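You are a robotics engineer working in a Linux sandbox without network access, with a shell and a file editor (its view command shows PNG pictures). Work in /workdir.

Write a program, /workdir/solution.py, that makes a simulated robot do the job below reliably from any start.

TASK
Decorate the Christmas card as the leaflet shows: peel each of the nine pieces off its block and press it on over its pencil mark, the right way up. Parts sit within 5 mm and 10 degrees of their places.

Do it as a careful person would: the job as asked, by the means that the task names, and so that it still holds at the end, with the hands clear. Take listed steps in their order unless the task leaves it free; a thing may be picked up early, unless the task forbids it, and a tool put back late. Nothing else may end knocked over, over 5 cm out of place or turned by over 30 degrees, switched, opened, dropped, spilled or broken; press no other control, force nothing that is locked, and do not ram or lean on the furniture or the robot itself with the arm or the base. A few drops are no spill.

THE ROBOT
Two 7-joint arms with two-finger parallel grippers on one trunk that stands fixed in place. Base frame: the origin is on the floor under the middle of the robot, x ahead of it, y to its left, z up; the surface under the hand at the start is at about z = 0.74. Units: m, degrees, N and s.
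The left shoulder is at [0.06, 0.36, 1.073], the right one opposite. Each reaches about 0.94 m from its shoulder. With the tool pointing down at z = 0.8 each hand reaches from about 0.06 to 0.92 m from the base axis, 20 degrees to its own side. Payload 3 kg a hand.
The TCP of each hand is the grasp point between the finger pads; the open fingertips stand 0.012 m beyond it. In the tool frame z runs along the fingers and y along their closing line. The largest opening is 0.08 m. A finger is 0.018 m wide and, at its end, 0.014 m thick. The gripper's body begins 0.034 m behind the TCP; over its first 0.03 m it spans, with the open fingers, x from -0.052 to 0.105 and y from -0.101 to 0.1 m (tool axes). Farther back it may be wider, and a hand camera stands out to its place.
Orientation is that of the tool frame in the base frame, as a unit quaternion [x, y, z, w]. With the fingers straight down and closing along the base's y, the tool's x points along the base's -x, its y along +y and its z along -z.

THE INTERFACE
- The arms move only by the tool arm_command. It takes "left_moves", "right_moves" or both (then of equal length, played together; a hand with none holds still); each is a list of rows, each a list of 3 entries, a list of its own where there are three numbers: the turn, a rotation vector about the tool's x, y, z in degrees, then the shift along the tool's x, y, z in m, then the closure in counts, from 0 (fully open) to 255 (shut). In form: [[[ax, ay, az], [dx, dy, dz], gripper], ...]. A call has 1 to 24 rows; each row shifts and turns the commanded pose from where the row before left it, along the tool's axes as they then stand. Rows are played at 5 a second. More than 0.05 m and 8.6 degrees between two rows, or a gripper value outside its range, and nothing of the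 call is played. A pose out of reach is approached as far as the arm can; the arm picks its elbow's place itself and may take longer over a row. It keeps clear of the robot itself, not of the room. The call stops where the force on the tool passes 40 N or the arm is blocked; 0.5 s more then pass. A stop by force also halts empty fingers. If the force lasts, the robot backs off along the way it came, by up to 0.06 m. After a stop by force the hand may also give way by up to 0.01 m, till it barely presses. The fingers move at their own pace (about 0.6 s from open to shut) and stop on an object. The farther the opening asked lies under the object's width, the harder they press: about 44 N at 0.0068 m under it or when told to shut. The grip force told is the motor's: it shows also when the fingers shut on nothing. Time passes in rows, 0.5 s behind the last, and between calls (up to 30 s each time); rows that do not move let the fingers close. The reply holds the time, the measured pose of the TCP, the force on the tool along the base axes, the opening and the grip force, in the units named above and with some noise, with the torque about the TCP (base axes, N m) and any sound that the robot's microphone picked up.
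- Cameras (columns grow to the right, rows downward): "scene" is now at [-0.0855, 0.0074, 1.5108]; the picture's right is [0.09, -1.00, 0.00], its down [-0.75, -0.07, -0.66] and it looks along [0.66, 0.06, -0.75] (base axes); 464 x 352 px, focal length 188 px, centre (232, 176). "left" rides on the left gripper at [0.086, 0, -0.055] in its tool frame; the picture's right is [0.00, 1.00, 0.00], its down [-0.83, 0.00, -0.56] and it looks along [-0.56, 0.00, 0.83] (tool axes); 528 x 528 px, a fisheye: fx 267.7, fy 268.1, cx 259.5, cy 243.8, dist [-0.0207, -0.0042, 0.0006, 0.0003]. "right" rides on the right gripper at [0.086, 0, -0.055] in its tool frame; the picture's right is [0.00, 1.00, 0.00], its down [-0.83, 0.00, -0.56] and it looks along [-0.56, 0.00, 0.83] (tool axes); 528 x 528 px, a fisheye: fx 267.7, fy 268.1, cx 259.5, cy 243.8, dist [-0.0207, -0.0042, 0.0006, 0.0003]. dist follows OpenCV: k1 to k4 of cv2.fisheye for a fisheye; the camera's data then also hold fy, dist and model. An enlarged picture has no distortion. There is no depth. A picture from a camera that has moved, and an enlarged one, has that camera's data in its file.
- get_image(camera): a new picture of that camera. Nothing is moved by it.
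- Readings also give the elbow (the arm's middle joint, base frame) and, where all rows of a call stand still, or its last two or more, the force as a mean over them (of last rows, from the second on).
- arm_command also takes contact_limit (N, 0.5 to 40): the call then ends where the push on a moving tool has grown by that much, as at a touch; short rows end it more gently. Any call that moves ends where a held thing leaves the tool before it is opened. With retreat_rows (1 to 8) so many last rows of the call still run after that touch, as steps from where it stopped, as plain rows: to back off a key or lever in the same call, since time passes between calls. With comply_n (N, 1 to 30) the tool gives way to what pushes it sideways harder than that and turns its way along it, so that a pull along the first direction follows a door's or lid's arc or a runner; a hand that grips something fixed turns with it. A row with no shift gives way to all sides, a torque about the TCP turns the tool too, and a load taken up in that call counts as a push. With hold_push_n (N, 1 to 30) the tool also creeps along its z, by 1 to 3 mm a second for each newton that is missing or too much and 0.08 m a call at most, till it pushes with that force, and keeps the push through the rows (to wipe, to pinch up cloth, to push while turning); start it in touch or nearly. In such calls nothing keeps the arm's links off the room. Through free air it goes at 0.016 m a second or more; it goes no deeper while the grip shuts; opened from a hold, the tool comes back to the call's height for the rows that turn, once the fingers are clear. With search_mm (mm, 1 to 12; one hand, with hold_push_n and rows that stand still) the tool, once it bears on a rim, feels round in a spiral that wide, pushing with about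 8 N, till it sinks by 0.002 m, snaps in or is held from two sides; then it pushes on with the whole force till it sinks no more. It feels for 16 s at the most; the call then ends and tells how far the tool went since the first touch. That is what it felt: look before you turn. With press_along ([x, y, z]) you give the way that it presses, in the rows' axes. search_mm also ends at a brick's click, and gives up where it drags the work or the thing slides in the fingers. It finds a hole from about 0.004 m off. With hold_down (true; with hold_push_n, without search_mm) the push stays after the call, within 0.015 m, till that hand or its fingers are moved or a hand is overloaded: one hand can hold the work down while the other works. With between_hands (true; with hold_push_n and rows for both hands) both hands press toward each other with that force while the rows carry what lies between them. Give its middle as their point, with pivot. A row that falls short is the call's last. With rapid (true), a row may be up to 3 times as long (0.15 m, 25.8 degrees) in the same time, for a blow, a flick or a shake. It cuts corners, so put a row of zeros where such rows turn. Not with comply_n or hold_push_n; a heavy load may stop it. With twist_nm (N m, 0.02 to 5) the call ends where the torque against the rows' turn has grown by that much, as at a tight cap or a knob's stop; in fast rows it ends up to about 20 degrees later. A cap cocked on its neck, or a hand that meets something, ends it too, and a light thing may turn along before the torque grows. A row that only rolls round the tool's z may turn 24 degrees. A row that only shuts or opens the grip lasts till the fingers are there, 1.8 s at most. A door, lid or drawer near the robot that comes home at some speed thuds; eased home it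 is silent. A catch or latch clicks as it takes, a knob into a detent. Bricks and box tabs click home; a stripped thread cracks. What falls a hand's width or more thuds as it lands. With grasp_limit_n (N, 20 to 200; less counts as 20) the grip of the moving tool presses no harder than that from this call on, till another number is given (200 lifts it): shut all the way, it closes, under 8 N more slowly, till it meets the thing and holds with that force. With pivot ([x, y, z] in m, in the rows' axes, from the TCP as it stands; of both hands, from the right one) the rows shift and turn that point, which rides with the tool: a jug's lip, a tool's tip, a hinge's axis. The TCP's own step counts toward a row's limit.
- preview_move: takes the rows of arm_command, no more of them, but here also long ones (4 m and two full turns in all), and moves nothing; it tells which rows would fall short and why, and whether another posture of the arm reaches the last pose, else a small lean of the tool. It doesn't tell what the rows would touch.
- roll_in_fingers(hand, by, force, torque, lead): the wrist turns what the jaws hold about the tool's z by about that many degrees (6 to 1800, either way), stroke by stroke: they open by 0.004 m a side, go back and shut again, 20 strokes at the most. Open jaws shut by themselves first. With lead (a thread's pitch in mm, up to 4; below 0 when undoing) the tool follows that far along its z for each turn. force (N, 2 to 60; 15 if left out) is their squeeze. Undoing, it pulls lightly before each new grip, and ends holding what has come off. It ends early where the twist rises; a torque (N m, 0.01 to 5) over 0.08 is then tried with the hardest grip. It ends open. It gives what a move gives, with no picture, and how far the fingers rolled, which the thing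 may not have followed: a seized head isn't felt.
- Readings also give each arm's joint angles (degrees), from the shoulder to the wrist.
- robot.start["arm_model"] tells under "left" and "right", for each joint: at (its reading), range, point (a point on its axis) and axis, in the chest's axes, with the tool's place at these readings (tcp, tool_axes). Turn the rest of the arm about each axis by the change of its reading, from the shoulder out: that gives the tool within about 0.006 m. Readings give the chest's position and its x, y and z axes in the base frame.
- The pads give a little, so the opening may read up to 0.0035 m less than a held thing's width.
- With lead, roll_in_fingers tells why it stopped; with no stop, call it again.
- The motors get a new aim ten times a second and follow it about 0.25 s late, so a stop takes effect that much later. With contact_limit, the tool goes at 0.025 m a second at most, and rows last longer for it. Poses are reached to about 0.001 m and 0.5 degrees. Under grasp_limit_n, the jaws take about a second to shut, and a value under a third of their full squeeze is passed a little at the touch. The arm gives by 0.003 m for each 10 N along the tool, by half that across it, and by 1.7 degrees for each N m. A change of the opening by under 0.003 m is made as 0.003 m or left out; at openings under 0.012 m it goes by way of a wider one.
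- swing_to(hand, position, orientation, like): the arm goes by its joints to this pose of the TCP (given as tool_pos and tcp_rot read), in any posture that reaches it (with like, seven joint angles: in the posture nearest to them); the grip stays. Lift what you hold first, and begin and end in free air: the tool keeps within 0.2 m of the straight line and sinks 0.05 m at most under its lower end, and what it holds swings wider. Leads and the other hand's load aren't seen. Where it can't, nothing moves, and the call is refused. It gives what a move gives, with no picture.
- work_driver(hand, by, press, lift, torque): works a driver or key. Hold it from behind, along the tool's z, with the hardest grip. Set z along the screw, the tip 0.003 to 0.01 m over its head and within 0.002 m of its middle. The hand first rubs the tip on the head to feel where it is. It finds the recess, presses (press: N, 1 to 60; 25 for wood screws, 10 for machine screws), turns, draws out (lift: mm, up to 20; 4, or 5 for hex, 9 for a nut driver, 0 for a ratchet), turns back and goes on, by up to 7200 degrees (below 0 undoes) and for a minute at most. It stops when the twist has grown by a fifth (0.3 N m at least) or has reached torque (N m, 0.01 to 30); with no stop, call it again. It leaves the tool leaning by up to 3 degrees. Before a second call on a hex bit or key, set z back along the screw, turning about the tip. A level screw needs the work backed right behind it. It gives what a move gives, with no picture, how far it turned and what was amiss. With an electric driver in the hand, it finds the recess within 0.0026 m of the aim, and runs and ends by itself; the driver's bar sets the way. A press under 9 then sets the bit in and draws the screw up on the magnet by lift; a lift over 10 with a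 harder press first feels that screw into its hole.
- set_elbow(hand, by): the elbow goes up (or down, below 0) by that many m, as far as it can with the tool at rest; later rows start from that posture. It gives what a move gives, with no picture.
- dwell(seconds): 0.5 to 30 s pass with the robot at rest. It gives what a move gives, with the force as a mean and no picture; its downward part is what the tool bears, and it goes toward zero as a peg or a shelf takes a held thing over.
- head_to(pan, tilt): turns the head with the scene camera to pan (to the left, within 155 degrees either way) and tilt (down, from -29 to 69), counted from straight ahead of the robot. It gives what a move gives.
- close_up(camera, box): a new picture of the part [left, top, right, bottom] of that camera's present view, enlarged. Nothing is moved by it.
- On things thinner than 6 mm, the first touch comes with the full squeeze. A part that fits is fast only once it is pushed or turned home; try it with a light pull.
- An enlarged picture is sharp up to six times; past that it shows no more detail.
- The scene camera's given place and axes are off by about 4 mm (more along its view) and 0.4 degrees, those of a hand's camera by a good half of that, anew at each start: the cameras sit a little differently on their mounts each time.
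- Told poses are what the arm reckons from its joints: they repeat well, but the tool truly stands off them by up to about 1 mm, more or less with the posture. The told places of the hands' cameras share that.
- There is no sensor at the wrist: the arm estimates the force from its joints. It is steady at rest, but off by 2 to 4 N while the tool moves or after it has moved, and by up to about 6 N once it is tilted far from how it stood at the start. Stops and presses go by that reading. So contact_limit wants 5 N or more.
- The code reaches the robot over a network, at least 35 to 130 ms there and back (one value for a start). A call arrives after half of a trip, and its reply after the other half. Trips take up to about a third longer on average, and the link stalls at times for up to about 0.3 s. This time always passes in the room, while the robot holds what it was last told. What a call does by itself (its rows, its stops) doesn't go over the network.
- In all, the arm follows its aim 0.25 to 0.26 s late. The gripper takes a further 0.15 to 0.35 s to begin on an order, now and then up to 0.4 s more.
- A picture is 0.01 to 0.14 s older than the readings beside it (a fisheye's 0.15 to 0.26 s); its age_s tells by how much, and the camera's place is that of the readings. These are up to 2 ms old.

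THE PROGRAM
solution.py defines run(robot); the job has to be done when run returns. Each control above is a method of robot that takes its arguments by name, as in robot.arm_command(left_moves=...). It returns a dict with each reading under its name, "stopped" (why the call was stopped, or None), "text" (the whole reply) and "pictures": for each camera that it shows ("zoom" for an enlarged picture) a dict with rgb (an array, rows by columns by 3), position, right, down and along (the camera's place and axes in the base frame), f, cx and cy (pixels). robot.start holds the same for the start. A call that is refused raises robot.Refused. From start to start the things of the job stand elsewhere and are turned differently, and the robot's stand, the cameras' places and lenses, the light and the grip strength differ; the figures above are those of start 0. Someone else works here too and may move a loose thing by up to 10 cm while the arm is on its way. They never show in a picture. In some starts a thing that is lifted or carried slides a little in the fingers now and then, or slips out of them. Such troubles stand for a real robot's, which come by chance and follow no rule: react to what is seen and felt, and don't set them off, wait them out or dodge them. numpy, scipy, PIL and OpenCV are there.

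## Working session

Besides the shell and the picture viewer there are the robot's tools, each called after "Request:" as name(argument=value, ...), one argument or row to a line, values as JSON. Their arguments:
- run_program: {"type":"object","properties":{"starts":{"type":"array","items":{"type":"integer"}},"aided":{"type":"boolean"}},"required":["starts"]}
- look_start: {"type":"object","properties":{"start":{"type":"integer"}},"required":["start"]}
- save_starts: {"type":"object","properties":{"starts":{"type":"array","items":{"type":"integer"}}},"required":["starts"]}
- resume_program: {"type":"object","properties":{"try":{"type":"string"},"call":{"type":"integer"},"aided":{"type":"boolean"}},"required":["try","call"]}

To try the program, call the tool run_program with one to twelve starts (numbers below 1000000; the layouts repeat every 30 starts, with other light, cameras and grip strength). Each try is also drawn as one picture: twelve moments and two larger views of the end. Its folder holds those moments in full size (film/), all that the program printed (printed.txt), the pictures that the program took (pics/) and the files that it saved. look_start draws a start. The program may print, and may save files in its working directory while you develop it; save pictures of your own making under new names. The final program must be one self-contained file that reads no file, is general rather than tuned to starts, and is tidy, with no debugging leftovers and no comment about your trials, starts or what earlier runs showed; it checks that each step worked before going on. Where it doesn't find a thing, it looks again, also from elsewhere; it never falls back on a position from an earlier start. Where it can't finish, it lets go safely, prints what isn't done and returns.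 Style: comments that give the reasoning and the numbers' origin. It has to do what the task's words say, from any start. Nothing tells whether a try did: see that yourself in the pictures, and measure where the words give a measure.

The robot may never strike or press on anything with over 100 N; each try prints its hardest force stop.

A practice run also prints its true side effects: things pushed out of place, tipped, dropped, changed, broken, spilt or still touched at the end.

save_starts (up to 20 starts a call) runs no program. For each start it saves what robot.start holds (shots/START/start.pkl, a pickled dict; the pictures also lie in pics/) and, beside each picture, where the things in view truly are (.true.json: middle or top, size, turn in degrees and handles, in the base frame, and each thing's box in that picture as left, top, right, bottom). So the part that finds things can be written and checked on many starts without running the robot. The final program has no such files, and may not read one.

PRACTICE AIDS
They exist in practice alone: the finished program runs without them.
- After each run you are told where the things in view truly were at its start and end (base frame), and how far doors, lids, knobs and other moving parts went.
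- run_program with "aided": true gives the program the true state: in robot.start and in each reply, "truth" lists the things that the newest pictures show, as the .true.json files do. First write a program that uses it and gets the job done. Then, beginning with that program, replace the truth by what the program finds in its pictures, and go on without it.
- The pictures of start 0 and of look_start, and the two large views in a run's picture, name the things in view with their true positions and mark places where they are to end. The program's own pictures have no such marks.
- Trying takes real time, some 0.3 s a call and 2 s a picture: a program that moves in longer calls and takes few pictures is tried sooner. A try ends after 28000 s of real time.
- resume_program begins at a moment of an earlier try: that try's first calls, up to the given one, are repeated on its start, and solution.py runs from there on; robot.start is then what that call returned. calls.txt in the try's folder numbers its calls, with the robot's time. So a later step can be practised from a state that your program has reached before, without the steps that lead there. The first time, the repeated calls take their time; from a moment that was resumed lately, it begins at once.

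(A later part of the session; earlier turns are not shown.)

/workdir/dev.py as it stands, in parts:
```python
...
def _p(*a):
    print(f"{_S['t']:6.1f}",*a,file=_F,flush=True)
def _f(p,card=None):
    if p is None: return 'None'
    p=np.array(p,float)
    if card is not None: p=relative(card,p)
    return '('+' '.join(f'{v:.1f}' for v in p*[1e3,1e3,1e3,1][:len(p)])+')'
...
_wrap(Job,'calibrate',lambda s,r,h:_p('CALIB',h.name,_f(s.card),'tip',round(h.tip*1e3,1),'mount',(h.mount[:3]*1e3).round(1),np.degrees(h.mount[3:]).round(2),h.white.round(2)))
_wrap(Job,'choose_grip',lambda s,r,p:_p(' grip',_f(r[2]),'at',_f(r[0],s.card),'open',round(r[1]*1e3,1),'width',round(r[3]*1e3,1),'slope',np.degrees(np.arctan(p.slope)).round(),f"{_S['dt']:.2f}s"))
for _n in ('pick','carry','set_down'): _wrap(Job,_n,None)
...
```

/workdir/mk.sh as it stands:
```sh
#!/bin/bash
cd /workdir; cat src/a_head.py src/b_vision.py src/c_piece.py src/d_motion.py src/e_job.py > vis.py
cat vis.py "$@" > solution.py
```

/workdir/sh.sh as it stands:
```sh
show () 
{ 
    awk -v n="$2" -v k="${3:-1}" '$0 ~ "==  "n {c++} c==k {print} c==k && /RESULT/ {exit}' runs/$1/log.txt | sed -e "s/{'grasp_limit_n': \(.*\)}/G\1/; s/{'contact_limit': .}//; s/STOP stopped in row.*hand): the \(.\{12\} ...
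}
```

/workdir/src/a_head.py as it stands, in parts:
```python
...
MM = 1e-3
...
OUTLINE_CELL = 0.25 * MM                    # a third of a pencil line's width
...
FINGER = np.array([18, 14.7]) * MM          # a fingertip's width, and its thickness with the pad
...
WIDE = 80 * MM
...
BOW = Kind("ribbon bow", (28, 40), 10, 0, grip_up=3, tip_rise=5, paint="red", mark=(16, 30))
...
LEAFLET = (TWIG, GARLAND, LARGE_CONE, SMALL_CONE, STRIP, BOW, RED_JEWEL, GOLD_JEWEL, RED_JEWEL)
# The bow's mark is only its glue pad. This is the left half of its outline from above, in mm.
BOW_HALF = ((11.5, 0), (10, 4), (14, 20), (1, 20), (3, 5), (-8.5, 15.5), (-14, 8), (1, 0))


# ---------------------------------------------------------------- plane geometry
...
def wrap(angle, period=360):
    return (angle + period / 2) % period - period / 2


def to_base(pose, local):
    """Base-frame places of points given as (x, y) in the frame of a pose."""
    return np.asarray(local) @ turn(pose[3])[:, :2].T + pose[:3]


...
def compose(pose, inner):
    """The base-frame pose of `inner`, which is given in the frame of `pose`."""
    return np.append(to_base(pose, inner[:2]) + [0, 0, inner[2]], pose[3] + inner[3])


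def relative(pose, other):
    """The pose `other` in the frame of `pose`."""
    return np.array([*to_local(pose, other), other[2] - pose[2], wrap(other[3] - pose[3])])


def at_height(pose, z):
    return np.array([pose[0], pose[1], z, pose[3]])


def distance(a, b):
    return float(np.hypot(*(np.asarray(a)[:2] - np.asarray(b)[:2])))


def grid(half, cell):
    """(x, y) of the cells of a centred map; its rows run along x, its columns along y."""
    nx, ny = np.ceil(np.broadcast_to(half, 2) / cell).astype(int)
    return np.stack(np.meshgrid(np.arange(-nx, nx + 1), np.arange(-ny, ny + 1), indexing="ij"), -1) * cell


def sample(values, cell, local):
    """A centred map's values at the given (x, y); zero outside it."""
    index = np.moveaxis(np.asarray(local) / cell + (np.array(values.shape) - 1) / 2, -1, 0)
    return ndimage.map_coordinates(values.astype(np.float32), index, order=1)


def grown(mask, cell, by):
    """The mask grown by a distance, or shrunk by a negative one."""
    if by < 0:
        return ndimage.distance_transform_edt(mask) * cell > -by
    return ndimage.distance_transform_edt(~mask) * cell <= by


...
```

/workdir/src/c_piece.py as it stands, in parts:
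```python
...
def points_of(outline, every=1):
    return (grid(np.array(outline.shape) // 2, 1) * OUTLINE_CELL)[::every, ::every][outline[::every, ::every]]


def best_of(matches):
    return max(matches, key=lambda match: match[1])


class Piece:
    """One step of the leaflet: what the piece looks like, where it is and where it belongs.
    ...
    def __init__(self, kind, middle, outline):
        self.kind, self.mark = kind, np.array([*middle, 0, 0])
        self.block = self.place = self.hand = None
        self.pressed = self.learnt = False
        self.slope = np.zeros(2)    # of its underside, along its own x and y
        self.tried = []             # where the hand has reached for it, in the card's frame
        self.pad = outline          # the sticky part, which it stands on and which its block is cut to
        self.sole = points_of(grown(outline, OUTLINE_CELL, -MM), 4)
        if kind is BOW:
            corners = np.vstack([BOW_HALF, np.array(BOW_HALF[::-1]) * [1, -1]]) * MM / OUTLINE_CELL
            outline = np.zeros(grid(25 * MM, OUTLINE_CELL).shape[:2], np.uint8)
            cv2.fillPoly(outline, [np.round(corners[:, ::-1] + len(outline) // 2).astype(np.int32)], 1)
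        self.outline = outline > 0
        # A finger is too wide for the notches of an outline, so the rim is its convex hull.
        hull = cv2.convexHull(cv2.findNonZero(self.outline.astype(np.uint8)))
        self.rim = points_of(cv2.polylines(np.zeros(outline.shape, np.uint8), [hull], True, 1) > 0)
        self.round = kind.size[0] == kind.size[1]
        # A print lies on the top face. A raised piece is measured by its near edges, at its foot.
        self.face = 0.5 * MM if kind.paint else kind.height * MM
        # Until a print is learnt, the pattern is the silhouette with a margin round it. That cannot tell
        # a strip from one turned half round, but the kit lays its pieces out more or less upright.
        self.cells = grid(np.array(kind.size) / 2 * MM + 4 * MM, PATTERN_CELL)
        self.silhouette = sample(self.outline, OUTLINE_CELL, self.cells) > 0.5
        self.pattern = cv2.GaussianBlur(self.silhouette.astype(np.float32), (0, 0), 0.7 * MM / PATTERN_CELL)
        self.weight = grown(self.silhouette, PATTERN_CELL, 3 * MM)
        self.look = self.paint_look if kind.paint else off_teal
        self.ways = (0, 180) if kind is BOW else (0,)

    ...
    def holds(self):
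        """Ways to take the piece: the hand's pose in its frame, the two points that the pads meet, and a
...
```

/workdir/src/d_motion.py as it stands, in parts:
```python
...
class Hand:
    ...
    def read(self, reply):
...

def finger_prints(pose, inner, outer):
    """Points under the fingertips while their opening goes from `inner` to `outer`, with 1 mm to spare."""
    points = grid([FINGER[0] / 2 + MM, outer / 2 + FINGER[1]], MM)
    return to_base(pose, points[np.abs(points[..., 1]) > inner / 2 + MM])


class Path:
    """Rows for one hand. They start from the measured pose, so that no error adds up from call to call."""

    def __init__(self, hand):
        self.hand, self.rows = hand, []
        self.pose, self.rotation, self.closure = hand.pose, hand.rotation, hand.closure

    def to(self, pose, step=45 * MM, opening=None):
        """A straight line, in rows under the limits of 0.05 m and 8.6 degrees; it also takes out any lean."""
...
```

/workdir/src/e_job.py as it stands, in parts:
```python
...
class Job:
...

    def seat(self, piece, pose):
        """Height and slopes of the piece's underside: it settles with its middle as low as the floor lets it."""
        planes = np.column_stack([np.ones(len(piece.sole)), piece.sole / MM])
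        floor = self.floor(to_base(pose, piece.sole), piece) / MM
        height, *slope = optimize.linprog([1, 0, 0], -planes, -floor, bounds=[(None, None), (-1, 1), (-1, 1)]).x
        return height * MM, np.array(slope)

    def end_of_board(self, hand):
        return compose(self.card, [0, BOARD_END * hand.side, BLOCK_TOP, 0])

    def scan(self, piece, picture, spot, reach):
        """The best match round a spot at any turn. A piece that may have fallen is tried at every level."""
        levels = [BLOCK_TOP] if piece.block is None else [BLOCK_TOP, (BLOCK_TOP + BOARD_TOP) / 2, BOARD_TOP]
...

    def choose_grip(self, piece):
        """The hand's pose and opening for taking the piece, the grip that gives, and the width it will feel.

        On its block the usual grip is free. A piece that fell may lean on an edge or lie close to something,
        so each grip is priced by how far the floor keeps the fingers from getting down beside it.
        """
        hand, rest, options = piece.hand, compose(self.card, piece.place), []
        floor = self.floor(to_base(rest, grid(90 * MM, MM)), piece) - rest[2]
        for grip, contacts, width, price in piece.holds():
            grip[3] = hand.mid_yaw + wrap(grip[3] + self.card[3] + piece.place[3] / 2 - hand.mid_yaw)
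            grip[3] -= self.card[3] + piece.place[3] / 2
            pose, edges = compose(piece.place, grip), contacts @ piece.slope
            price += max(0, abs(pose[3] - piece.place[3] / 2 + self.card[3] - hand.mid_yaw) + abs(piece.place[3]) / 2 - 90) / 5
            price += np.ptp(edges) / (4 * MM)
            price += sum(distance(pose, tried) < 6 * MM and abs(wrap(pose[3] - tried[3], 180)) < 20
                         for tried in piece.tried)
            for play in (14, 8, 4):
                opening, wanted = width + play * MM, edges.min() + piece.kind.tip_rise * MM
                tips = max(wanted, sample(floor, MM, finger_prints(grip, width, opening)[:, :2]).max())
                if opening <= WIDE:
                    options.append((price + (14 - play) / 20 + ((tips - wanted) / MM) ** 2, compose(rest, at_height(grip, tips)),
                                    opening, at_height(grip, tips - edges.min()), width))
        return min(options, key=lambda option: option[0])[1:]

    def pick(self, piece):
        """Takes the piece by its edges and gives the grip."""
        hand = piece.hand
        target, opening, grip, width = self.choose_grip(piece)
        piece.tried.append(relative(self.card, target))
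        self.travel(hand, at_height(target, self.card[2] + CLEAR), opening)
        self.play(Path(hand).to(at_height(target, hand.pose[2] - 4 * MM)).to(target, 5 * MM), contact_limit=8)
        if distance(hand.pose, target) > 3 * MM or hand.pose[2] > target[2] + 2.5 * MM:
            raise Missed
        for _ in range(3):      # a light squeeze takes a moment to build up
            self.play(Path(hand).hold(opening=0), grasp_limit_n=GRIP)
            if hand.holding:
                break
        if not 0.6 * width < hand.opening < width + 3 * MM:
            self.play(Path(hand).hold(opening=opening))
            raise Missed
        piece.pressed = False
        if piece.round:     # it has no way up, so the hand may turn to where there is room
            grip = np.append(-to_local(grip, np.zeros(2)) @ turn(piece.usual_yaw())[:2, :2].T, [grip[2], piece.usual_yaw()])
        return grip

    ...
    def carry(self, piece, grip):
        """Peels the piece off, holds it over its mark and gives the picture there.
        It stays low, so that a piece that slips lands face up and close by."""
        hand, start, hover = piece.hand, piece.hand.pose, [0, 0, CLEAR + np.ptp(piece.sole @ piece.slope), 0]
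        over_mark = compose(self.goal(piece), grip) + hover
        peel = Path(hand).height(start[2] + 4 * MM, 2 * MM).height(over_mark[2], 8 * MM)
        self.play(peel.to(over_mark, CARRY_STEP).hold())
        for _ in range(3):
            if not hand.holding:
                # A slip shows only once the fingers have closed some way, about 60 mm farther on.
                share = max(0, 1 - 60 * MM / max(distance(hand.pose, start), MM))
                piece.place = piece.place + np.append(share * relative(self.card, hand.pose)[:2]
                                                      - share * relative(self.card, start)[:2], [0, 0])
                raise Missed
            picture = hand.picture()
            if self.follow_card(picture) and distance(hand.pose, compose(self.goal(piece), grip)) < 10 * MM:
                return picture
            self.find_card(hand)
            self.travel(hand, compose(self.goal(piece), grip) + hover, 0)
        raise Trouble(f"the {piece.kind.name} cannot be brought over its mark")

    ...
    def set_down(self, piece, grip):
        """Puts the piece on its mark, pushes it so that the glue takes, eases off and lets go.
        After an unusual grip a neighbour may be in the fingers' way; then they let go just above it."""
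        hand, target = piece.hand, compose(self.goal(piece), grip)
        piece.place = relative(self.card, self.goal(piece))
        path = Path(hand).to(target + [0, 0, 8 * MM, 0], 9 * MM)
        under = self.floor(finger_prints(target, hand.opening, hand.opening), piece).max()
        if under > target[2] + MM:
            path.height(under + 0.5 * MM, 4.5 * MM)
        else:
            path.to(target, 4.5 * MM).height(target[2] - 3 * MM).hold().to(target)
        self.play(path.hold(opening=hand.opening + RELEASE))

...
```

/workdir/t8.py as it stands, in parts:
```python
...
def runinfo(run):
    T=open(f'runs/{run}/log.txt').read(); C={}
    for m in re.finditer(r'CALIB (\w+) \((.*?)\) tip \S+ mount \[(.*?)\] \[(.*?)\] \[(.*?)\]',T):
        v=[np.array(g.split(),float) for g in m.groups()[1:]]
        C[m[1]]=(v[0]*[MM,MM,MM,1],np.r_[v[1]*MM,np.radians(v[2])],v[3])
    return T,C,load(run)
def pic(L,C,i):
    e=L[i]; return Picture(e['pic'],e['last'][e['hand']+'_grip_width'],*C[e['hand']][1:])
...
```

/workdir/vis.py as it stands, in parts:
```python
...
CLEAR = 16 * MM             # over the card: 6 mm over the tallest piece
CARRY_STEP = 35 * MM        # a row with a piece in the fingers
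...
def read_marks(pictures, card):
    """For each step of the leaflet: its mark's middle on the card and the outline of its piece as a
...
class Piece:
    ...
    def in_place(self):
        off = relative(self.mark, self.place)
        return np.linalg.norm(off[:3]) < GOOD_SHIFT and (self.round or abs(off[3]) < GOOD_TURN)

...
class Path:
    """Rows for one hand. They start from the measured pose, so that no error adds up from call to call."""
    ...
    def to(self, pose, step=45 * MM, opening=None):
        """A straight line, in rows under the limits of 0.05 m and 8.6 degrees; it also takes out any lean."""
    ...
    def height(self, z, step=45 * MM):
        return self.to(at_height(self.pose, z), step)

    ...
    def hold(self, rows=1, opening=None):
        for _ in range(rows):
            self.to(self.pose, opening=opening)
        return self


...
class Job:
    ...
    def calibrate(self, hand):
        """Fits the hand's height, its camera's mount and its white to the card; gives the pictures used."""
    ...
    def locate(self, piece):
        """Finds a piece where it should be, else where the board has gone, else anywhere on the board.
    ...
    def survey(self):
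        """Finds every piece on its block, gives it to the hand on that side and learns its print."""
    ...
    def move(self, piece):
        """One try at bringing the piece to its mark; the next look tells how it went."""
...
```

```bash
cd /workdir; python - <<'EOF'
import re
s=open('src/a_head.py').read()
s=s.replace('''BOW_HALF = ((11.5, 0), (10, 4), (14, 20), (1, 20), (3, 5), (-8.5, 15.5), (-14, 8), (1, 0))
''','''BOW_HALF = ((11.5, 0), (10, 4), (14, 20), (1, 20), (3, 5), (-8.5, 15.5), (-14, 8), (1, 0))
BOW_LOOPS_HALF = ((11, 0), (11, 20), (1, 20), (1, 0))       # the part of it that stands high enough to grip
''')
open('src/a_head.py','w').write(s)

s=open('src/c_piece.py').read()
s=s.replace('''def best_of(matches):''','''def mirrored_outline(half):
    """A centred map of the symmetric shape whose left half has these corners, in mm."""
    corners = np.vstack([half, np.array(half[::-1]) * [1, -1]]) * MM / OUTLINE_CELL
    outline = np.zeros(grid(25 * MM, OUTLINE_CELL).shape[:2], np.uint8)
    return cv2.fillPoly(outline, [np.round(corners[:, ::-1] + len(outline) // 2).astype(np.int32)], 1) > 0


def rim_of(outline):
    """Points on the outline's convex hull: a finger is too wide for its notches."""
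    hull = cv2.convexHull(cv2.findNonZero(outline.astype(np.uint8)))
    return points_of(cv2.polylines(np.zeros(outline.shape, np.uint8), [hull], True, 1) > 0)


def best_of(matches):''')
a=s.index("        self.sole = points_of(grown"); b=s.index("        self.round = kind.size")
s=s[:a]+'''        # An overlap of a millimetre or two decides whether it rests on a neighbour, so several are tried.
        self.soles = [points_of(grown(outline, OUTLINE_CELL, by * MM), 4) for by in (-1, 1, -3.5)]
        self.outline = mirrored_outline(BOW_HALF) if kind is BOW else outline
        self.rim = rim_of(mirrored_outline(BOW_LOOPS_HALF) if kind is BOW else outline)
'''+s[b:]
open('src/c_piece.py','w').write(s)

s=open('src/d_motion.py').read()
a=s.index("def finger_prints"); b=s.index("class Path")
s=s[:a]+'''def under_fingers(pose, opening):
    """Points under and between the fingertips, with 1 mm to spare at their sides."""
    return to_base(pose, grid([FINGER[0] / 2 + MM, opening / 2 + FINGER[1]], MM))


'''+s[b:]
open('src/d_motion.py','w').write(s)

s=open('src/e_job.py').read()
a=s.index("    def seat(self"); b=s.index("    def end_of_board")
s=s[:a]+'''    def seat(self, piece, pose):
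        """Height and slopes of the piece's underside: it settles with its middle as low as the floor lets it.
        Of the ways it may rest, this is the one nearest to the height of the pose."""
        seats = []
        for sole in piece.soles:
            planes = np.column_stack([np.ones(len(sole)), sole / MM])
            floor = self.floor(to_base(pose, sole), piece) / MM
            seats.append(optimize.linprog([1, 0, 0], -planes, -floor, bounds=[(None, None), (-1, 1), (-1, 1)]).x)
        height, *slope = min(seats, key=lambda seat: round(abs(seat[0] - pose[2] / MM), 1))
        return height * MM, np.array(slope)

'''+s[b:]
a=s.index("    def choose_grip"); b=s.index("    def pick(")
s=s[:a]+'''    def grip_options(self, piece):
        """Each way to take the piece as it lies: a price, the grip, the opening before it and the piece's width.

        On its block the usual grip is free. A piece that fell may lean on an edge or lie close to something,
        and then the floor keeps the fingers from getting down beside it. A price of 1 is a millimetre of that.
        """
        hand, rest = piece.hand, compose(self.card, piece.place)
        floor = self.floor(to_base(rest, grid(90 * MM, MM)), piece) - rest[2]
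        rise, halfway = piece.kind.tip_rise * MM, rest[3] - piece.place[3] / 2
        for grip, contacts, width, price in piece.holds():
            # The wrist has to reach both the piece and its mark.
            off_middle = wrap(halfway + grip[3] - hand.mid_yaw)
            grip[3] = hand.mid_yaw + off_middle - halfway
            price += max(0, abs(off_middle) + abs(piece.place[3]) / 2 - 90) / 5
            pose, edges = compose(piece.place, grip), contacts @ piece.slope
            price += np.ptp(edges) / (4 * MM)
            price += sum(distance(pose, old) < 6 * MM and abs(wrap(pose[3] - old[3], 180)) < 20 for old in piece.tried)
            for play in (14, 8, 4):
                opening, wanted = width + play * MM, edges.min() + rise
                # Staying over all that lies between them, the fingers cannot shut on a block.
                highest = sample(floor, MM, under_fingers(grip, opening)[..., :2]).max()
                tips = max(wanted, highest + min(rise, 0.5 * MM))
                if opening <= WIDE:
                    yield (price + (14 - play) / 20 + ((tips - wanted) / MM) ** 2,
                           at_height(grip, tips), edges.min(), opening, width)

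    def choose_grip(self, piece):
        price, grip, low, opening, width = min(self.grip_options(piece), key=lambda option: option[0])
        piece.price = price
        return compose(compose(self.card, piece.place), grip), opening, grip - [0, 0, low, 0], width

'''+s[b:]
s=s.replace("np.ptp(piece.sole @ piece.slope)","np.ptp(piece.rim @ piece.slope)")
s=s.replace("self.floor(finger_prints(target, hand.opening, hand.opening), piece).max()","self.floor(under_fingers(target, hand.opening), piece).max()")
open('src/e_job.py','w').write(s)
EOF
./mk.sh; cat > t12.py <<'EOF'
from t8 import *
import sys
T,C,L=runinfo('033_start35')
card=C['right'][0]
marks=read_marks([pic(L,C,i) for i in (0,1,2)],card)
class R: start={f'{h}_{k}':v for h in('left','right') for k,v in dict(tcp_rot=[0,1,0,0],tool_pos=np.zeros(3),grip_width=.08,force=[0,0,0],finger_force=0).items()}
def make():
    j=Job(R()); j.card=np.array([0.5,0,0.76,0.]); j.pieces=[Piece(k,*m) for k,m in zip(LEAFLET,marks)]
    B=[(30,215,0),(-95,-185,0),(60,145,-20),(-30,145,25),(-30,-185,6),(-100,180,-10),(45,-230,0),(45,-140,0),(45,-185,0)]
    for p,b in zip(j.pieces,B): p.block=p.place=np.array([b[0]*MM,b[1]*MM,-2*MM,b[2]]); p.hand=j.hands[b[1]>0]
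    return j
if __name__=='__main__':
  j=make()
  for p in j.pieces: r=j.choose_grip(p); print(p.kind.name,round(p.price,2),r[2]*[1e3,1e3,1e3,1],r[3])
  p=j.pieces[0]
  for a in (0,-30,-45,-60,-90,45):
    out=[]
    for y in range(45,216,6):
        pose=compose(j.card,[0.030,y*MM,0,a]); z,p.slope=j.seat(p,pose); p.place=relative(j.card,at_height(pose,z)); j.choose_grip(p); out.append(p.price)
    print(a,' '.join(f'{v:4.1f}' for v in out))
EOF
python t12.py
```

```text
fir twig 0.0 [-5.  -0.1  0.5  0. ] 0.02725
holly garland 0.0 [ 0.   0.   0.5 90. ] 0.0235
large pine cone 0.0 [  0.    0.    0.5 -90. ] 0.0525
small pine cone 0.0 [0.  0.  0.5 0. ] 0.026000000000000002
greeting strip 0.0 [0.  0.  0.5 0. ] 0.061
ribbon bow 0.0 [3. 0. 5. 0.] 0.04
red jewel 0.0 [ 0.  0.  0. 90.] 0.011
gold jewel 0.0 [ 0.  0.  0. 90.] 0.011
red jewel 0.0 [ 0.  0.  0. 90.] 0.0115
0  0.0  0.0  0.0  7.1  3.5  4.1  4.0  4.0  4.0 27.5 27.3 72.4 10.2  8.9  2.3  2.1  1.7  0.0  0.8  2.3  2.9  5.6  6.5  6.3  9.7  9.8  9.2  0.0  0.0
-30  0.0  0.0  0.0  0.0  2.4  3.4  3.0  3.0  1.3  7.7  4.2  3.2  3.2  1.9  5.4  4.3  3.1  2.9  2.2  0.1  0.6  2.5  0.3  0.4  0.3  3.5  3.2  0.0  0.0
-45  0.0  0.0  0.0  0.0  2.3  2.2  2.4  2.9  1.5  6.1  6.7  7.9  3.1  3.0  2.5  6.1  4.2  3.7  2.8  1.1  0.6  0.1  0.1  0.2  0.2  0.2  1.1  0.0  0.0
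-60  0.0  0.0  0.0  0.0  1.9  2.0  1.7  0.7  0.9  5.1  4.6  6.7  3.6  3.5  4.1  4.8  6.5  6.1  3.7  2.2  0.3  0.0  0.0  0.0  0.0  0.1  0.1  0.0  0.0
-90  0.0  0.0  0.0  0.6  0.8  0.0  0.0  0.1  0.5  0.8  1.4  1.2  1.8  2.8  3.7  8.2  6.5  6.8  6.7  6.3  5.6  5.0  0.5  0.4  0.2  0.1  0.2  0.0  0.0
45  0.0  0.0  0.0  0.0  0.7  1.4  2.1  2.3  0.1  0.4  0.1  0.0  0.1  0.0  0.1  0.2  1.5  2.3  4.8  6.6  5.7  3.0  3.0  3.5  8.0  7.3  4.2  0.0  0.0
```

```bash
cd /workdir; python - <<'EOF'
s=open('dev.py').read()
s=s.replace("""'slope',np.degrees""","""'price',round(p.price,1),'slope',np.degrees""")
open('dev.py','w').write(s)
EOF
cat > exp_twig.py <<'EOF'

# ---------------- experiment: let the twig fall again and again
def _decorate(self):
    marks=None
    for hand in self.hands:
        pictures=self.calibrate(hand); marks=marks or read_marks(pictures,self.card)
    self.pieces=[Piece(kind,*mark) for kind,mark in zip(LEAFLET,marks)]; self.survey()
    rng=np.random.default_rng(int(abs(self.card[0]*1e7+self.card[1]*1e8)))
    piece=self.pieces[0]; hand=piece.hand
    for n in range(9):
        if not self.locate(piece): return
        try: grip=self.pick(piece)
        except Missed: return
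        a=rng.choice([-45,-65,-90]); y=rng.uniform(0.07,0.2)
        at=compose(compose(self.card,[0.03,y,CLEAR,a]),grip)
        path=Path(hand).height(hand.pose[2]+4*MM,2*MM).height(at[2],8*MM).to(at+[0,0.035+0.025,0,0],CARRY_STEP).hold()
        path.to(at+[0,0.025,0,0],CARRY_STEP+MM).to(at-[0,0.01,0,0],CARRY_STEP+MM,opening=hand.opening+12*MM).hold(2)
        self.play(path); piece.place=np.array([0.03,y,0,a]); piece.tried=[]
        _p('!! DROP',piece.kind.name,_f(piece.place)); k=0
        while True:
            if not self.locate(piece): _p('OUTCOME lost'); return
            if k==0: first=piece.place
            if piece.in_place(): _p('OUTCOME',k,a,_f(first)); break
            if k==6: _p('OUTCOME stuck',a,_f(first),_f(piece.place)); return
            self.move(piece); k+=1
Job.decorate=_decorate
EOF
./mk.sh dev.py exp_twig.py
```

```text
(no output)
```

Request:
run_program(
  starts=[0,1,2,3,4,5],
  aided=true,
)

```text
start 0: the program ran to its end; ended at 246 s after 139 calls; force stops 0; side effects: xc bough is still touched; picture: runs/034_start0/film.png
truly, at the start (base frame, m): fir twig middle [0.64, 0.225, 0.761], turned -90.0 degrees; holly garland middle [0.515, -0.175, 0.761], turned -90.0 degrees; large pine cone middle [0.67, 0.155, 0.761], turned -110.0 degrees; small pine cone middle [0.58, 0.155, 0.761], turned -65.0 degrees; greeting strip middle [0.58, -0.175, 0.761], turned -84.0 degrees; wired ribbon bow middle [0.51, 0.19, 0.764], turned -100.0 degrees; red jewel middle [0.655, -0.175, 0.762], turned -90.0 degrees; gold jewel middle [0.655, -0.13, 0.762], turned -90.0 degrees; red jewel middle [0.655, -0.22, 0.762], turned -90.0 degrees; card blank middle [0.61, 0.01, 0.76], turned -90.0 degrees; teal project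 board middle [0.6, 0.01, 0.751], turned -90.0 degrees; leaflet middle [0.904, 0.024, 0.873], turned -78.0 degrees
truly, at the end (base frame, m): fir twig middle [0.654, 0.308, 0.837], turned 90.0 degrees; holly garland middle [0.518, -0.172, 0.761], turned -91.0 degrees; large pine cone middle [0.685, 0.16, 0.761], turned -110.0 degrees; small pine cone middle [0.587, 0.157, 0.761], turned -66.0 degrees; greeting strip middle [0.583, -0.173, 0.761], turned -85.0 degrees; red jewel middle [0.658, -0.174, 0.762], turned -91.0 degrees; gold jewel middle [0.658, -0.129, 0.762], turned -91.0 degrees; red jewel middle [0.657, -0.219, 0.762], turned -91.0 degrees; card blank middle [0.615, 0.011, 0.76], turned -91.0 degrees; teal project board middle [0.605, 0.012, 0.751], turned -91.0 degrees; leaflet middle [0.904, 0.024, 0.873], turned -78.0 degrees; folded red t-shirt middle [0.595, 0.706, 0.771], turned -89.0 degrees; folded red t-shirt middle [0.605, 0.71, 0.75], turned -91.0 degrees
Not done: fir twig, holly garland, large pine cone, small pine cone, greeting strip, ribbon bow, red jewel, gold jewel, red jewel

start 1: the program ran to its end; ended at 195 s after 86 calls; force stops 0; side effects: xc bough is still touched; picture: runs/034_start1/film.png
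truly, at the start (base frame, m): fir twig middle [0.64, 0.275, 0.761], turned -90.0 degrees; holly garland middle [0.515, -0.125, 0.761], turned -90.0 degrees; large pine cone middle [0.67, 0.205, 0.761], turned -110.0 degrees; small pine cone middle [0.58, 0.205, 0.761], turned -65.0 degrees; greeting strip middle [0.58, -0.125, 0.761], turned -84.0 degrees; wired ribbon bow middle [0.51, 0.24, 0.764], turned -100.0 degrees; red jewel middle [0.655, -0.125, 0.762], turned -90.0 degrees; gold jewel middle [0.655, -0.08, 0.762], turned -90.0 degrees; red jewel middle [0.655, -0.17, 0.762], turned -90.0 degrees; card blank middle [0.61, 0.06, 0.76], turned -90.0 degrees; teal project board middle [0.6, 0.06, 0.751], turned -90.0 degrees; leaflet middle [0.904, 0.117, 0.873], turned -93.0 degrees
truly, at the end (base frame, m): fir twig middle [0.646, 0.338, 0.854], turned 92.0 degrees; holly garland middle [0.515, -0.125, 0.761], turned -90.0 degrees; large pine cone middle [0.67, 0.205, 0.761], turned -110.0 degrees; small pine cone middle [0.58, 0.205, 0.761], turned -65.0 degrees; greeting strip middle [0.58, -0.125, 0.761], turned -84.0 degrees; wired ribbon bow middle [0.51, 0.24, 0.764], turned -100.0 degrees; red jewel middle [0.655, -0.125, 0.762], turned -90.0 degrees; gold jewel middle [0.655, -0.08, 0.762], turned -90.0 degrees; red jewel middle [0.655, -0.17, 0.762], turned -90.0 degrees; card blank middle [0.61, 0.06, 0.76], turned -90.0 degrees; teal project board middle [0.6, 0.06, 0.751], turned -90.0 degrees; leaflet middle [0.904, 0.117, 0.873], turned -93.0 degrees; folded red t-shirt middle [0.595, 0.756, 0.771], turned -89.0 degrees; folded red t-shirt middle [0.605, 0.76, 0.75], turned -91.0 degrees
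Not done: fir twig, holly garland, large pine cone, small pine cone, greeting strip, ribbon bow, red jewel, gold jewel, red jewel

start 2: the program ran to its end; ended at 198 s after 115 calls; force stops 0; side effects: xc bough is still touched; picture: runs/034_start2/film.png
truly, at the start (base frame, m): fir twig middle [0.49, 0.225, 0.761], turned -90.0 degrees; holly garland middle [0.365, -0.175, 0.761], turned -90.0 degrees; large pine cone middle [0.52, 0.155, 0.761], turned -110.0 degrees; small pine cone middle [0.43, 0.155, 0.761], turned -65.0 degrees; greeting strip middle [0.43, -0.175, 0.761], turned -84.0 degrees; wired ribbon bow middle [0.36, 0.19, 0.764], turned -100.0 degrees; red jewel middle [0.505, -0.175, 0.762], turned -90.0 degrees; gold jewel middle [0.505, -0.13, 0.762], turned -90.0 degrees; red jewel middle [0.505, -0.22, 0.762], turned -90.0 degrees; card blank middle [0.46, 0.01, 0.76], turned -90.0 degrees; teal project board middle [0.45, 0.01, 0.751], turned -90.0 degrees; leaflet middle [0.751, 0.037, 0.873], turned -87.0 degrees
truly, at the end (base frame, m): fir twig middle [0.557, 0.285, 0.87], turned 111.0 degrees; holly garland middle [0.365, -0.175, 0.761], turned -90.0 degrees; large pine cone middle [0.52, 0.155, 0.761], turned -110.0 degrees; small pine cone middle [0.429, 0.155, 0.761], turned -65.0 degrees; greeting strip middle [0.43, -0.175, 0.761], turned -84.0 degrees; wired ribbon bow middle [0.36, 0.19, 0.764], turned -100.0 degrees; red jewel middle [0.505, -0.175, 0.762], turned -90.0 degrees; gold jewel middle [0.505, -0.13, 0.762], turned -90.0 degrees; red jewel middle [0.505, -0.22, 0.762], turned -90.0 degrees; card blank middle [0.46, 0.01, 0.76], turned -90.0 degrees; teal project board middle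 [0.45, 0.01, 0.751], turned -90.0 degrees; leaflet middle [0.751, 0.037, 0.873], turned -87.0 degrees; folded red t-shirt middle [0.445, 0.705, 0.771], turned -89.0 degrees; folded red t-shirt middle [0.455, 0.71, 0.75], turned -91.0 degrees
Not done: fir twig, holly garland, large pine cone, small pine cone, greeting strip, ribbon bow, red jewel, gold jewel, red jewel

start 3: the program ran to its end; ended at 375 s after 229 calls; force stops 1, the hardest at 40 N; side effects: none; picture: runs/034_start3/film.png
truly, at the start (base frame, m): fir twig middle [0.54, 0.225, 0.761], turned -90.0 degrees; holly garland middle [0.415, -0.175, 0.761], turned -90.0 degrees; large pine cone middle [0.57, 0.155, 0.761], turned -110.0 degrees; small pine cone middle [0.48, 0.155, 0.761], turned -65.0 degrees; greeting strip middle [0.48, -0.175, 0.761], turned -84.0 degrees; wired ribbon bow middle [0.41, 0.19, 0.764], turned -100.0 degrees; red jewel middle [0.555, -0.175, 0.762], turned -90.0 degrees; gold jewel middle [0.555, -0.13, 0.762], turned -90.0 degrees; red jewel middle [0.555, -0.22, 0.762], turned -90.0 degrees; card blank middle [0.51, 0.01, 0.76], turned -90.0 degrees; leaflet middle [0.802, 0.017, 0.873], turned -93.0 degrees; teal project board middle [0.5, 0.01, 0.751], turned -90.0 degrees
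truly, at the end (base frame, m): fir twig middle [0.541, 0.051, 0.763], turned -88.0 degrees; holly garland middle [0.416, -0.175, 0.761], turned -90.0 degrees; large pine cone middle [0.572, 0.154, 0.761], turned -110.0 degrees; small pine cone middle [0.481, 0.155, 0.761], turned -65.0 degrees; greeting strip middle [0.481, -0.175, 0.761], turned -84.0 degrees; wired ribbon bow middle [0.412, 0.19, 0.764], turned -100.0 degrees; red jewel middle [0.556, -0.176, 0.762], turned -90.0 degrees; gold jewel middle [0.556, -0.131, 0.762], turned -90.0 degrees; red jewel middle [0.555, -0.221, 0.762], turned -90.0 degrees; card blank middle [0.512, 0.01, 0.76], turned -90.0 degrees; teal project board middle [0.501, 0.01, 0.751], turned -90.0 degrees; leaflet middle [0.802, 0.017, 0.873], turned -93.0 degrees; folded red t-shirt middle [0.495, 0.705, 0.771], turned -89.0 degrees; folded red t-shirt middle [0.505, 0.709, 0.75], turned -91.0 degrees
Not done: fir twig, holly garland, large pine cone, small pine cone, greeting strip, ribbon bow, red jewel, gold jewel, red jewel

start 4: the program ran to its end; ended at 154 s after 87 calls; force stops 0; side effects: xc bough is still touched; picture: runs/034_start4/film.png
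truly, at the start (base frame, m): fir twig middle [0.59, 0.175, 0.761], turned -90.0 degrees; holly garland middle [0.465, -0.225, 0.761], turned -90.0 degrees; large pine cone middle [0.62, 0.105, 0.761], turned -110.0 degrees; small pine cone middle [0.53, 0.105, 0.761], turned -65.0 degrees; greeting strip middle [0.53, -0.225, 0.761], turned -84.0 degrees; wired ribbon bow middle [0.46, 0.14, 0.764], turned -100.0 degrees; red jewel middle [0.605, -0.225, 0.762], turned -90.0 degrees; gold jewel middle [0.605, -0.18, 0.762], turned -90.0 degrees; red jewel middle [0.605, -0.27, 0.762], turned -90.0 degrees; leaflet middle [0.846, -0.025, 0.873], turned -97.0 degrees; card blank middle [0.56, -0.04, 0.76], turned -90.0 degrees; teal project board middle [0.55, -0.04, 0.751], turned -90.0 degrees
truly, at the end (base frame, m): fir twig middle [0.522, 0.237, 0.852], turned 159.0 degrees; holly garland middle [0.465, -0.225, 0.761], turned -90.0 degrees; large pine cone middle [0.62, 0.105, 0.761], turned -110.0 degrees; small pine cone middle [0.53, 0.105, 0.761], turned -65.0 degrees; greeting strip middle [0.53, -0.225, 0.761], turned -84.0 degrees; wired ribbon bow middle [0.46, 0.14, 0.764], turned -100.0 degrees; red jewel middle [0.605, -0.225, 0.762], turned -90.0 degrees; gold jewel middle [0.605, -0.18, 0.762], turned -90.0 degrees; red jewel middle [0.605, -0.27, 0.762], turned -90.0 degrees; card blank middle [0.56, -0.04, 0.76], turned -90.0 degrees; teal project board middle [0.55, -0.04, 0.751], turned -90.0 degrees; leaflet middle [0.846, -0.025, 0.873], turned -97.0 degrees; folded red t-shirt middle [0.545, 0.656, 0.771], turned -89.0 degrees; folded red t-shirt middle [0.555, 0.66, 0.75], turned -91.0 degrees
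Not done: fir twig, holly garland, large pine cone, small pine cone, greeting strip, ribbon bow, red jewel, gold jewel, red jewel

start 5: the program ran to its end; ended at 272 s after 151 calls; force stops 0; side effects: xc bough is still touched; picture: runs/034_start5/film.png
truly, at the start (base frame, m): fir twig middle [0.49, 0.275, 0.761], turned -90.0 degrees; holly garland middle [0.365, -0.125, 0.761], turned -90.0 degrees; large pine cone middle [0.52, 0.205, 0.761], turned -110.0 degrees; small pine cone middle [0.43, 0.205, 0.761], turned -65.0 degrees; greeting strip middle [0.43, -0.125, 0.761], turned -84.0 degrees; wired ribbon bow middle [0.36, 0.24, 0.764], turned -100.0 degrees; red jewel middle [0.505, -0.125, 0.762], turned -90.0 degrees; gold jewel middle [0.505, -0.08, 0.762], turned -90.0 degrees; red jewel middle [0.505, -0.17, 0.762], turned -90.0 degrees; card blank middle [0.46, 0.06, 0.76], turned -90.0 degrees; teal project board middle [0.45, 0.06, 0.751], turned -90.0 degrees; leaflet middle [0.757, 0.051, 0.873], turned -86.0 degrees
truly, at the end (base frame, m): fir twig middle [0.555, 0.34, 0.87], turned 87.0 degrees; holly garland middle [0.365, -0.125, 0.761], turned -90.0 degrees; large pine cone middle [0.52, 0.205, 0.761], turned -110.0 degrees; small pine cone middle [0.43, 0.205, 0.761], turned -65.0 degrees; greeting strip middle [0.43, -0.125, 0.761], turned -84.0 degrees; wired ribbon bow middle [0.359, 0.24, 0.764], turned -100.0 degrees; red jewel middle [0.505, -0.125, 0.762], turned -90.0 degrees; gold jewel middle [0.505, -0.08, 0.762], turned -90.0 degrees; red jewel middle [0.505, -0.17, 0.762], turned -90.0 degrees; card blank middle [0.46, 0.06, 0.76], turned -90.0 degrees; teal project board middle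 [0.45, 0.06, 0.751], turned -90.0 degrees; leaflet middle [0.757, 0.051, 0.873], turned -86.0 degrees; folded red t-shirt middle [0.445, 0.755, 0.771], turned -89.0 degrees; folded red t-shirt middle [0.455, 0.76, 0.75], turned -91.0 degrees
Not done: fir twig, holly garland, large pine cone, small pine cone, greeting strip, ribbon bow, red jewel, gold jewel, red jewel
```

```bash
cd /workdir; grep -h OUTCOME runs/034_start*/log.txt; cat >> sh.sh <<'EOF'
lastdrop () { awk '/!! DROP/ {buf=""} {buf=buf"\n"$0} END {print buf}' runs/$1/log.txt | grep -v "60 90\|160 90\|follow" | sed -e "s/{'grasp_limit_n': \(.*\)}/G\1/; s/{'contact_limit': .}//; s/STOP stopped in row.*hand): the \(.\{12\}\).*elb/STOP \1/; s/ elb .*//; s/err ([^)]*)//" | cut -c1-170 | head -${2:-14}; }
EOF
. ./sh.sh; for s in 0 1 2 4 5; do lastdrop 034_start$s 13; done
```

```text
  94.4 OUTCOME 1 -65 (30.2 110.5 -4.4 -65.0)
 120.0 OUTCOME 1 -45 (29.1 69.3 -0.4 -45.1)
 149.7 OUTCOME 1 -90 (30.4 71.3 -0.5 -90.6)
 179.8 OUTCOME 1 -90 (29.9 99.8 0.8 -89.9)
 236.3 OUTCOME lost
  95.0 OUTCOME 1 -45 (29.3 156.9 -0.4 -44.7)
 175.1 OUTCOME lost
 101.3 OUTCOME 2 -45 (28.4 160.1 -0.8 -44.8)
 125.6 OUTCOME 1 -45 (29.5 70.5 -0.5 -45.3)
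 189.1 OUTCOME lost
  88.6 OUTCOME 1 -65 (29.8 85.1 -1.4 -64.3)
 125.6 OUTCOME 2 -65 (29.0 77.3 -0.9 -65.6)
 156.3 OUTCOME 1 -90 (28.1 184.8 -0.1 -89.4)
 179.8 OUTCOME 1 -45 (29.4 84.2 -1.4 -44.9)
 207.8 OUTCOME 1 -90 (28.8 178.5 0.1 -91.3)
 247.6 OUTCOME 2 -90 (29.6 95.5 -2.3 -90.6)
 321.9 OUTCOME 3 -65 (28.9 118.6 -5.3 -64.0)
 347.4 OUTCOME 1 -65 (29.2 165.5 0.7 -65.4)
 372.4 OUTCOME 1 -65 (28.3 178.7 0.3 -65.3)
  90.0 OUTCOME 1 -65 (28.8 191.3 -0.1 -64.5)
 144.9 OUTCOME lost
  95.8 OUTCOME 1 -90 (29.4 113.2 -0.0 -89.6)
 121.9 OUTCOME 1 -65 (29.2 66.9 -0.2 -65.4)
 150.9 OUTCOME 1 -90 (29.2 111.4 -0.1 -89.8)
 178.9 OUTCOME 1 -65 (29.4 93.8 -2.0 -64.5)
 205.4 OUTCOME 1 -65 (28.6 193.5 -0.2 -65.2)
 263.6 OUTCOME lost

 190.6 !! DROP fir twig (30.0 146.5 0.0 -90.0)
 193.6    play l 12 (89.6 146.2 63.0 0.2)  F [-0.9, -2.5, 0.5] w 79.8 0.1 G200 
 193.6   find fir twig #34 10 15 -> (27.5 140.1 -2.7 -89.4) 0.89 0.10s TRUE (28.2 140.1 -13.7 -87.8) tilt 37
 193.6  grip (-28.2 -3.8 0.5 30.0) at (23.3 168.3 -10.4 -59.4) open 46.8 width 32.8 price 7.0 slope [ 1. 31.] 0.15s
 196.4    play l 9 (23.3 168.5 16.5 -59.3)  F [-1.4, -1.0, 0.8] w 46.8 0.1 G200 
 198.3    play l 6 (23.4 168.5 -11.1 -59.3)  F [-0.6, -0.9, 2.0] w 46.8 0.1  
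 199.6    play l 1 (23.1 168.3 -11.1 -59.2)  F [-1.3, -1.3, 0.3] w 30.4 0.0 G20 
 200.4    play l 1 (22.5 169.2 -9.3 -59.4)  F [-4.3, 1.9, 6.5] w 25.2 18.5 G20 
 202.4    play l 21 (23.0 168.1 9.0 -59.4)  F [-3.2, -1.0, 0.5] w 2.6 44.2  STOP held thing l -0.36 
 202.4 !! MISSED carry fir twig (27.4 140.1 -2.3 -89.4)
 205.0    play l 10 (87.4 141.2 62.9 0.6)  F [-0.7, -0.2, 1.2] w 79.8 0.2 G200 
 205.0   find fir twig #35 10 15 -> (35.3 137.7 -3.7 -100.4) 0.13 0.10s TRUE (101.1 179.4 -5.7 -88.8) tilt 90

 105.6 !! DROP fir twig (30.0 151.5 0.0 -90.0)
 108.6    play l 12 (90.4 151.7 63.6 -0.3)  F [0.8, 0.2, -0.2] w 79.9 0.0 G200 
 108.6   find fir twig #22 10 15 -> (26.2 143.9 -4.8 -91.0) 0.91 0.09s TRUE (28.2 143.1 -15.5 -93.2) tilt 36
 108.6  grip (-27.5 -1.2 1.3 15.0) at (25.4 171.4 -10.5 -76.0) open 44.2 width 30.2 price 6.8 slope [-2. 31.] 0.14s
 111.8    play l 11 (25.3 171.3 15.8 -76.0)  F [1.3, 0.6, 0.1] w 43.9 0.0 G200 
 113.6    play l 6 (25.4 170.7 -10.4 -76.0)  F [1.3, -0.1, -0.2] w 43.9 0.0  
 114.9    play l 1 (25.3 170.8 -10.4 -76.0)  F [1.2, -0.1, -0.2] w 28.2 1.3 G20 
 116.2    play l 1 (25.1 171.6 -4.5 -76.1)  F [-2.4, 0.1, 11.5] w 15.6 11.5 G20 
 118.9    play l 1 (25.2 170.8 -10.6 -76.0)  F [0.3, 0.0, -0.4] w 43.9 0.1  
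 118.9 !! MISSED pick fir twig (26.1 143.9 -4.1 -91.0)
 121.9    play l 12 (86.4 143.7 62.6 -0.1)  F [0.1, -0.1, -0.3] w 79.9 0.0 G200 
 121.9   find fir twig #23 10 15 -> (33.1 141.7 -4.1 -87.8) 0.16 0.08s TRUE (112.3 180.8 29.5 -86.2) tilt 89

 135.2 !! DROP fir twig (30.0 152.0 0.0 -65.0)
 137.5    play l 9 (90.7 151.7 62.9 -0.5)  F [0.0, 0.4, -1.1] w 80.0 0.0 G200 
 137.5   find fir twig #28 10 15 -> (21.8 151.8 -6.7 -63.9) 0.74 0.11s TRUE (28.8 140.3 -16.2 -65.2) tilt 33
 137.5  grip (-27.0 0.0 1.2 0.0) at (15.2 164.6 -10.5 -64.1) open 32.0 width 28.0 price 6.8 slope [-2. 29.] 0.15s
 143.5    play l 9 (15.5 163.8 15.5 -64.0)  F [0.0, 1.7, -1.7] w 31.6 0.1 G200 
 145.1    play l 6 (14.8 165.1 1.2 -63.8)  F [0.5, 0.0, -1.3] w 31.6 0.1  STOP force on the -0.36 
 145.1 !! MISSED pick fir twig (27.0 140.3 -4.5 -64.1)
 147.7    play l 10 (87.2 139.5 62.9 -0.2)  F [-0.3, 0.7, -0.6] w 80.0 0.1 G200 
 147.7   find fir twig #29 10 15 -> (27.2 140.3 -5.0 -63.9) 0.93 0.10s TRUE (28.8 140.3 -16.2 -65.2) tilt 33
 147.7  grip (-27.0 0.0 1.2 0.0) at (15.3 164.6 -10.5 -63.9) open 32.0 width 28.0 price 7.8 slope [-2. 29.] 0.16s
 150.4    play l 9 (15.4 164.6 15.4 -64.0)  F [0.2, 1.6, -1.3] w 32.5 0.1 G200 
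 152.2    play l 6 (15.1 165.3 -10.1 -63.8)  F [-0.2, 0.9, -1.8] w 32.5 0.0  

  99.0 !! DROP fir twig (30.0 126.8 0.0 -45.0)
 101.0    play l 7 (91.0 125.8 62.7 -0.9)  F [-0.5, 0.4, 0.6] w 80.0 0.1 G200 
 101.0   find fir twig #22 10 15 -> (28.9 117.3 -5.9 -44.8) 0.99 0.09s TRUE (29.7 115.6 -15.7 -45.5) tilt 9
 101.0  grip (-27.5 -1.1 0.5 15.0) at (8.6 135.9 -10.5 -29.8) open 44.5 width 30.5 price 3.2 slope [ 7. -7.] 0.15s
 102.8    play l 5 (9.1 135.8 16.3 -29.6)  F [0.2, 1.0, 1.5] w 45.0 0.0 G200 
 104.6    play l 6 (7.6 135.6 -10.3 -29.6)  F [-0.4, 0.7, 1.2] w 45.0 0.0  
 105.8    play l 1 (7.7 135.9 -11.1 -30.1)  F [0.4, 0.9, 1.3] w 29.6 15.1 G20 
 109.4    play l 15 (3.2 38.3 27.8 16.8)  F [-0.5, 1.8, 0.4] w 29.6 16.1  
 109.4   find fir twig #23 12 15 -> (27.1 43.4 27.7 7.3) 0.42 0.10s TRUE (34.0 40.6 23.3 0.4) tilt 11
 109.4   find fir twig #23 20 70 -> (6.6 40.6 31.0 5.7) 0.59 0.31s TRUE (34.0 40.6 23.3 0.4) tilt 11
 109.4   find fir twig #23 20 70 -> (10.0 41.7 28.2 5.9) 0.57 0.30s TRUE (34.0 40.6 23.3 0.4) tilt 11
 109.4   find fir twig #23 20 70 -> (12.9 39.3 36.9 4.9) 0.68 0.30s TRUE (34.0 40.6 23.3 0.4) tilt 11

 215.4 !! DROP fir twig (30.0 162.9 0.0 -65.0)
 217.8    play l 9 (90.8 162.6 63.4 0.4)  F [1.9, -2.0, -1.1] w 79.8 0.2 G200 
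 217.8   find fir twig #38 10 15 -> (20.8 158.8 -5.2 -65.9) 0.72 0.09s TRUE (27.0 148.3 -19.5 -66.8) tilt 41
 217.8  grip (-19.0 0.0 1.3 0.0) at (18.1 164.9 -10.5 -66.2) open 36.5 width 28.5 price 6.7 slope [-2. 32.] 0.15s
 224.1    play l 10 (17.3 165.4 15.7 -66.6)  F [1.7, -0.3, -1.3] w 36.3 0.0 G200 
 225.9    play l 6 (18.6 165.5 -10.6 -66.1)  F [1.8, -0.9, -0.8] w 36.3 0.1  
 227.2    play l 1 (18.5 165.4 -10.6 -66.1)  F [1.8, -0.9, -0.8] w 3.2 19.7 G20 
 228.1    play l 1 (18.7 165.1 -10.6 -66.2)  F [2.6, -0.6, -0.6] w 3.2 20.3 G20 
 228.9    play l 1 (18.6 165.3 -10.6 -66.1)  F [2.6, -0.6, -0.6] w 3.2 20.2 G20 
 230.2    play l 1 (18.6 165.4 -10.6 -66.1)  F [2.8, 0.3, -0.5] w 36.2 0.1  
 230.2 !! MISSED pick fir twig (25.7 147.5 -3.7 -66.2)
 232.8    play l 10 (84.9 147.1 63.8 -0.2)  F [1.3, 0.1, -0.7] w 80.0 0.0 G200 
```

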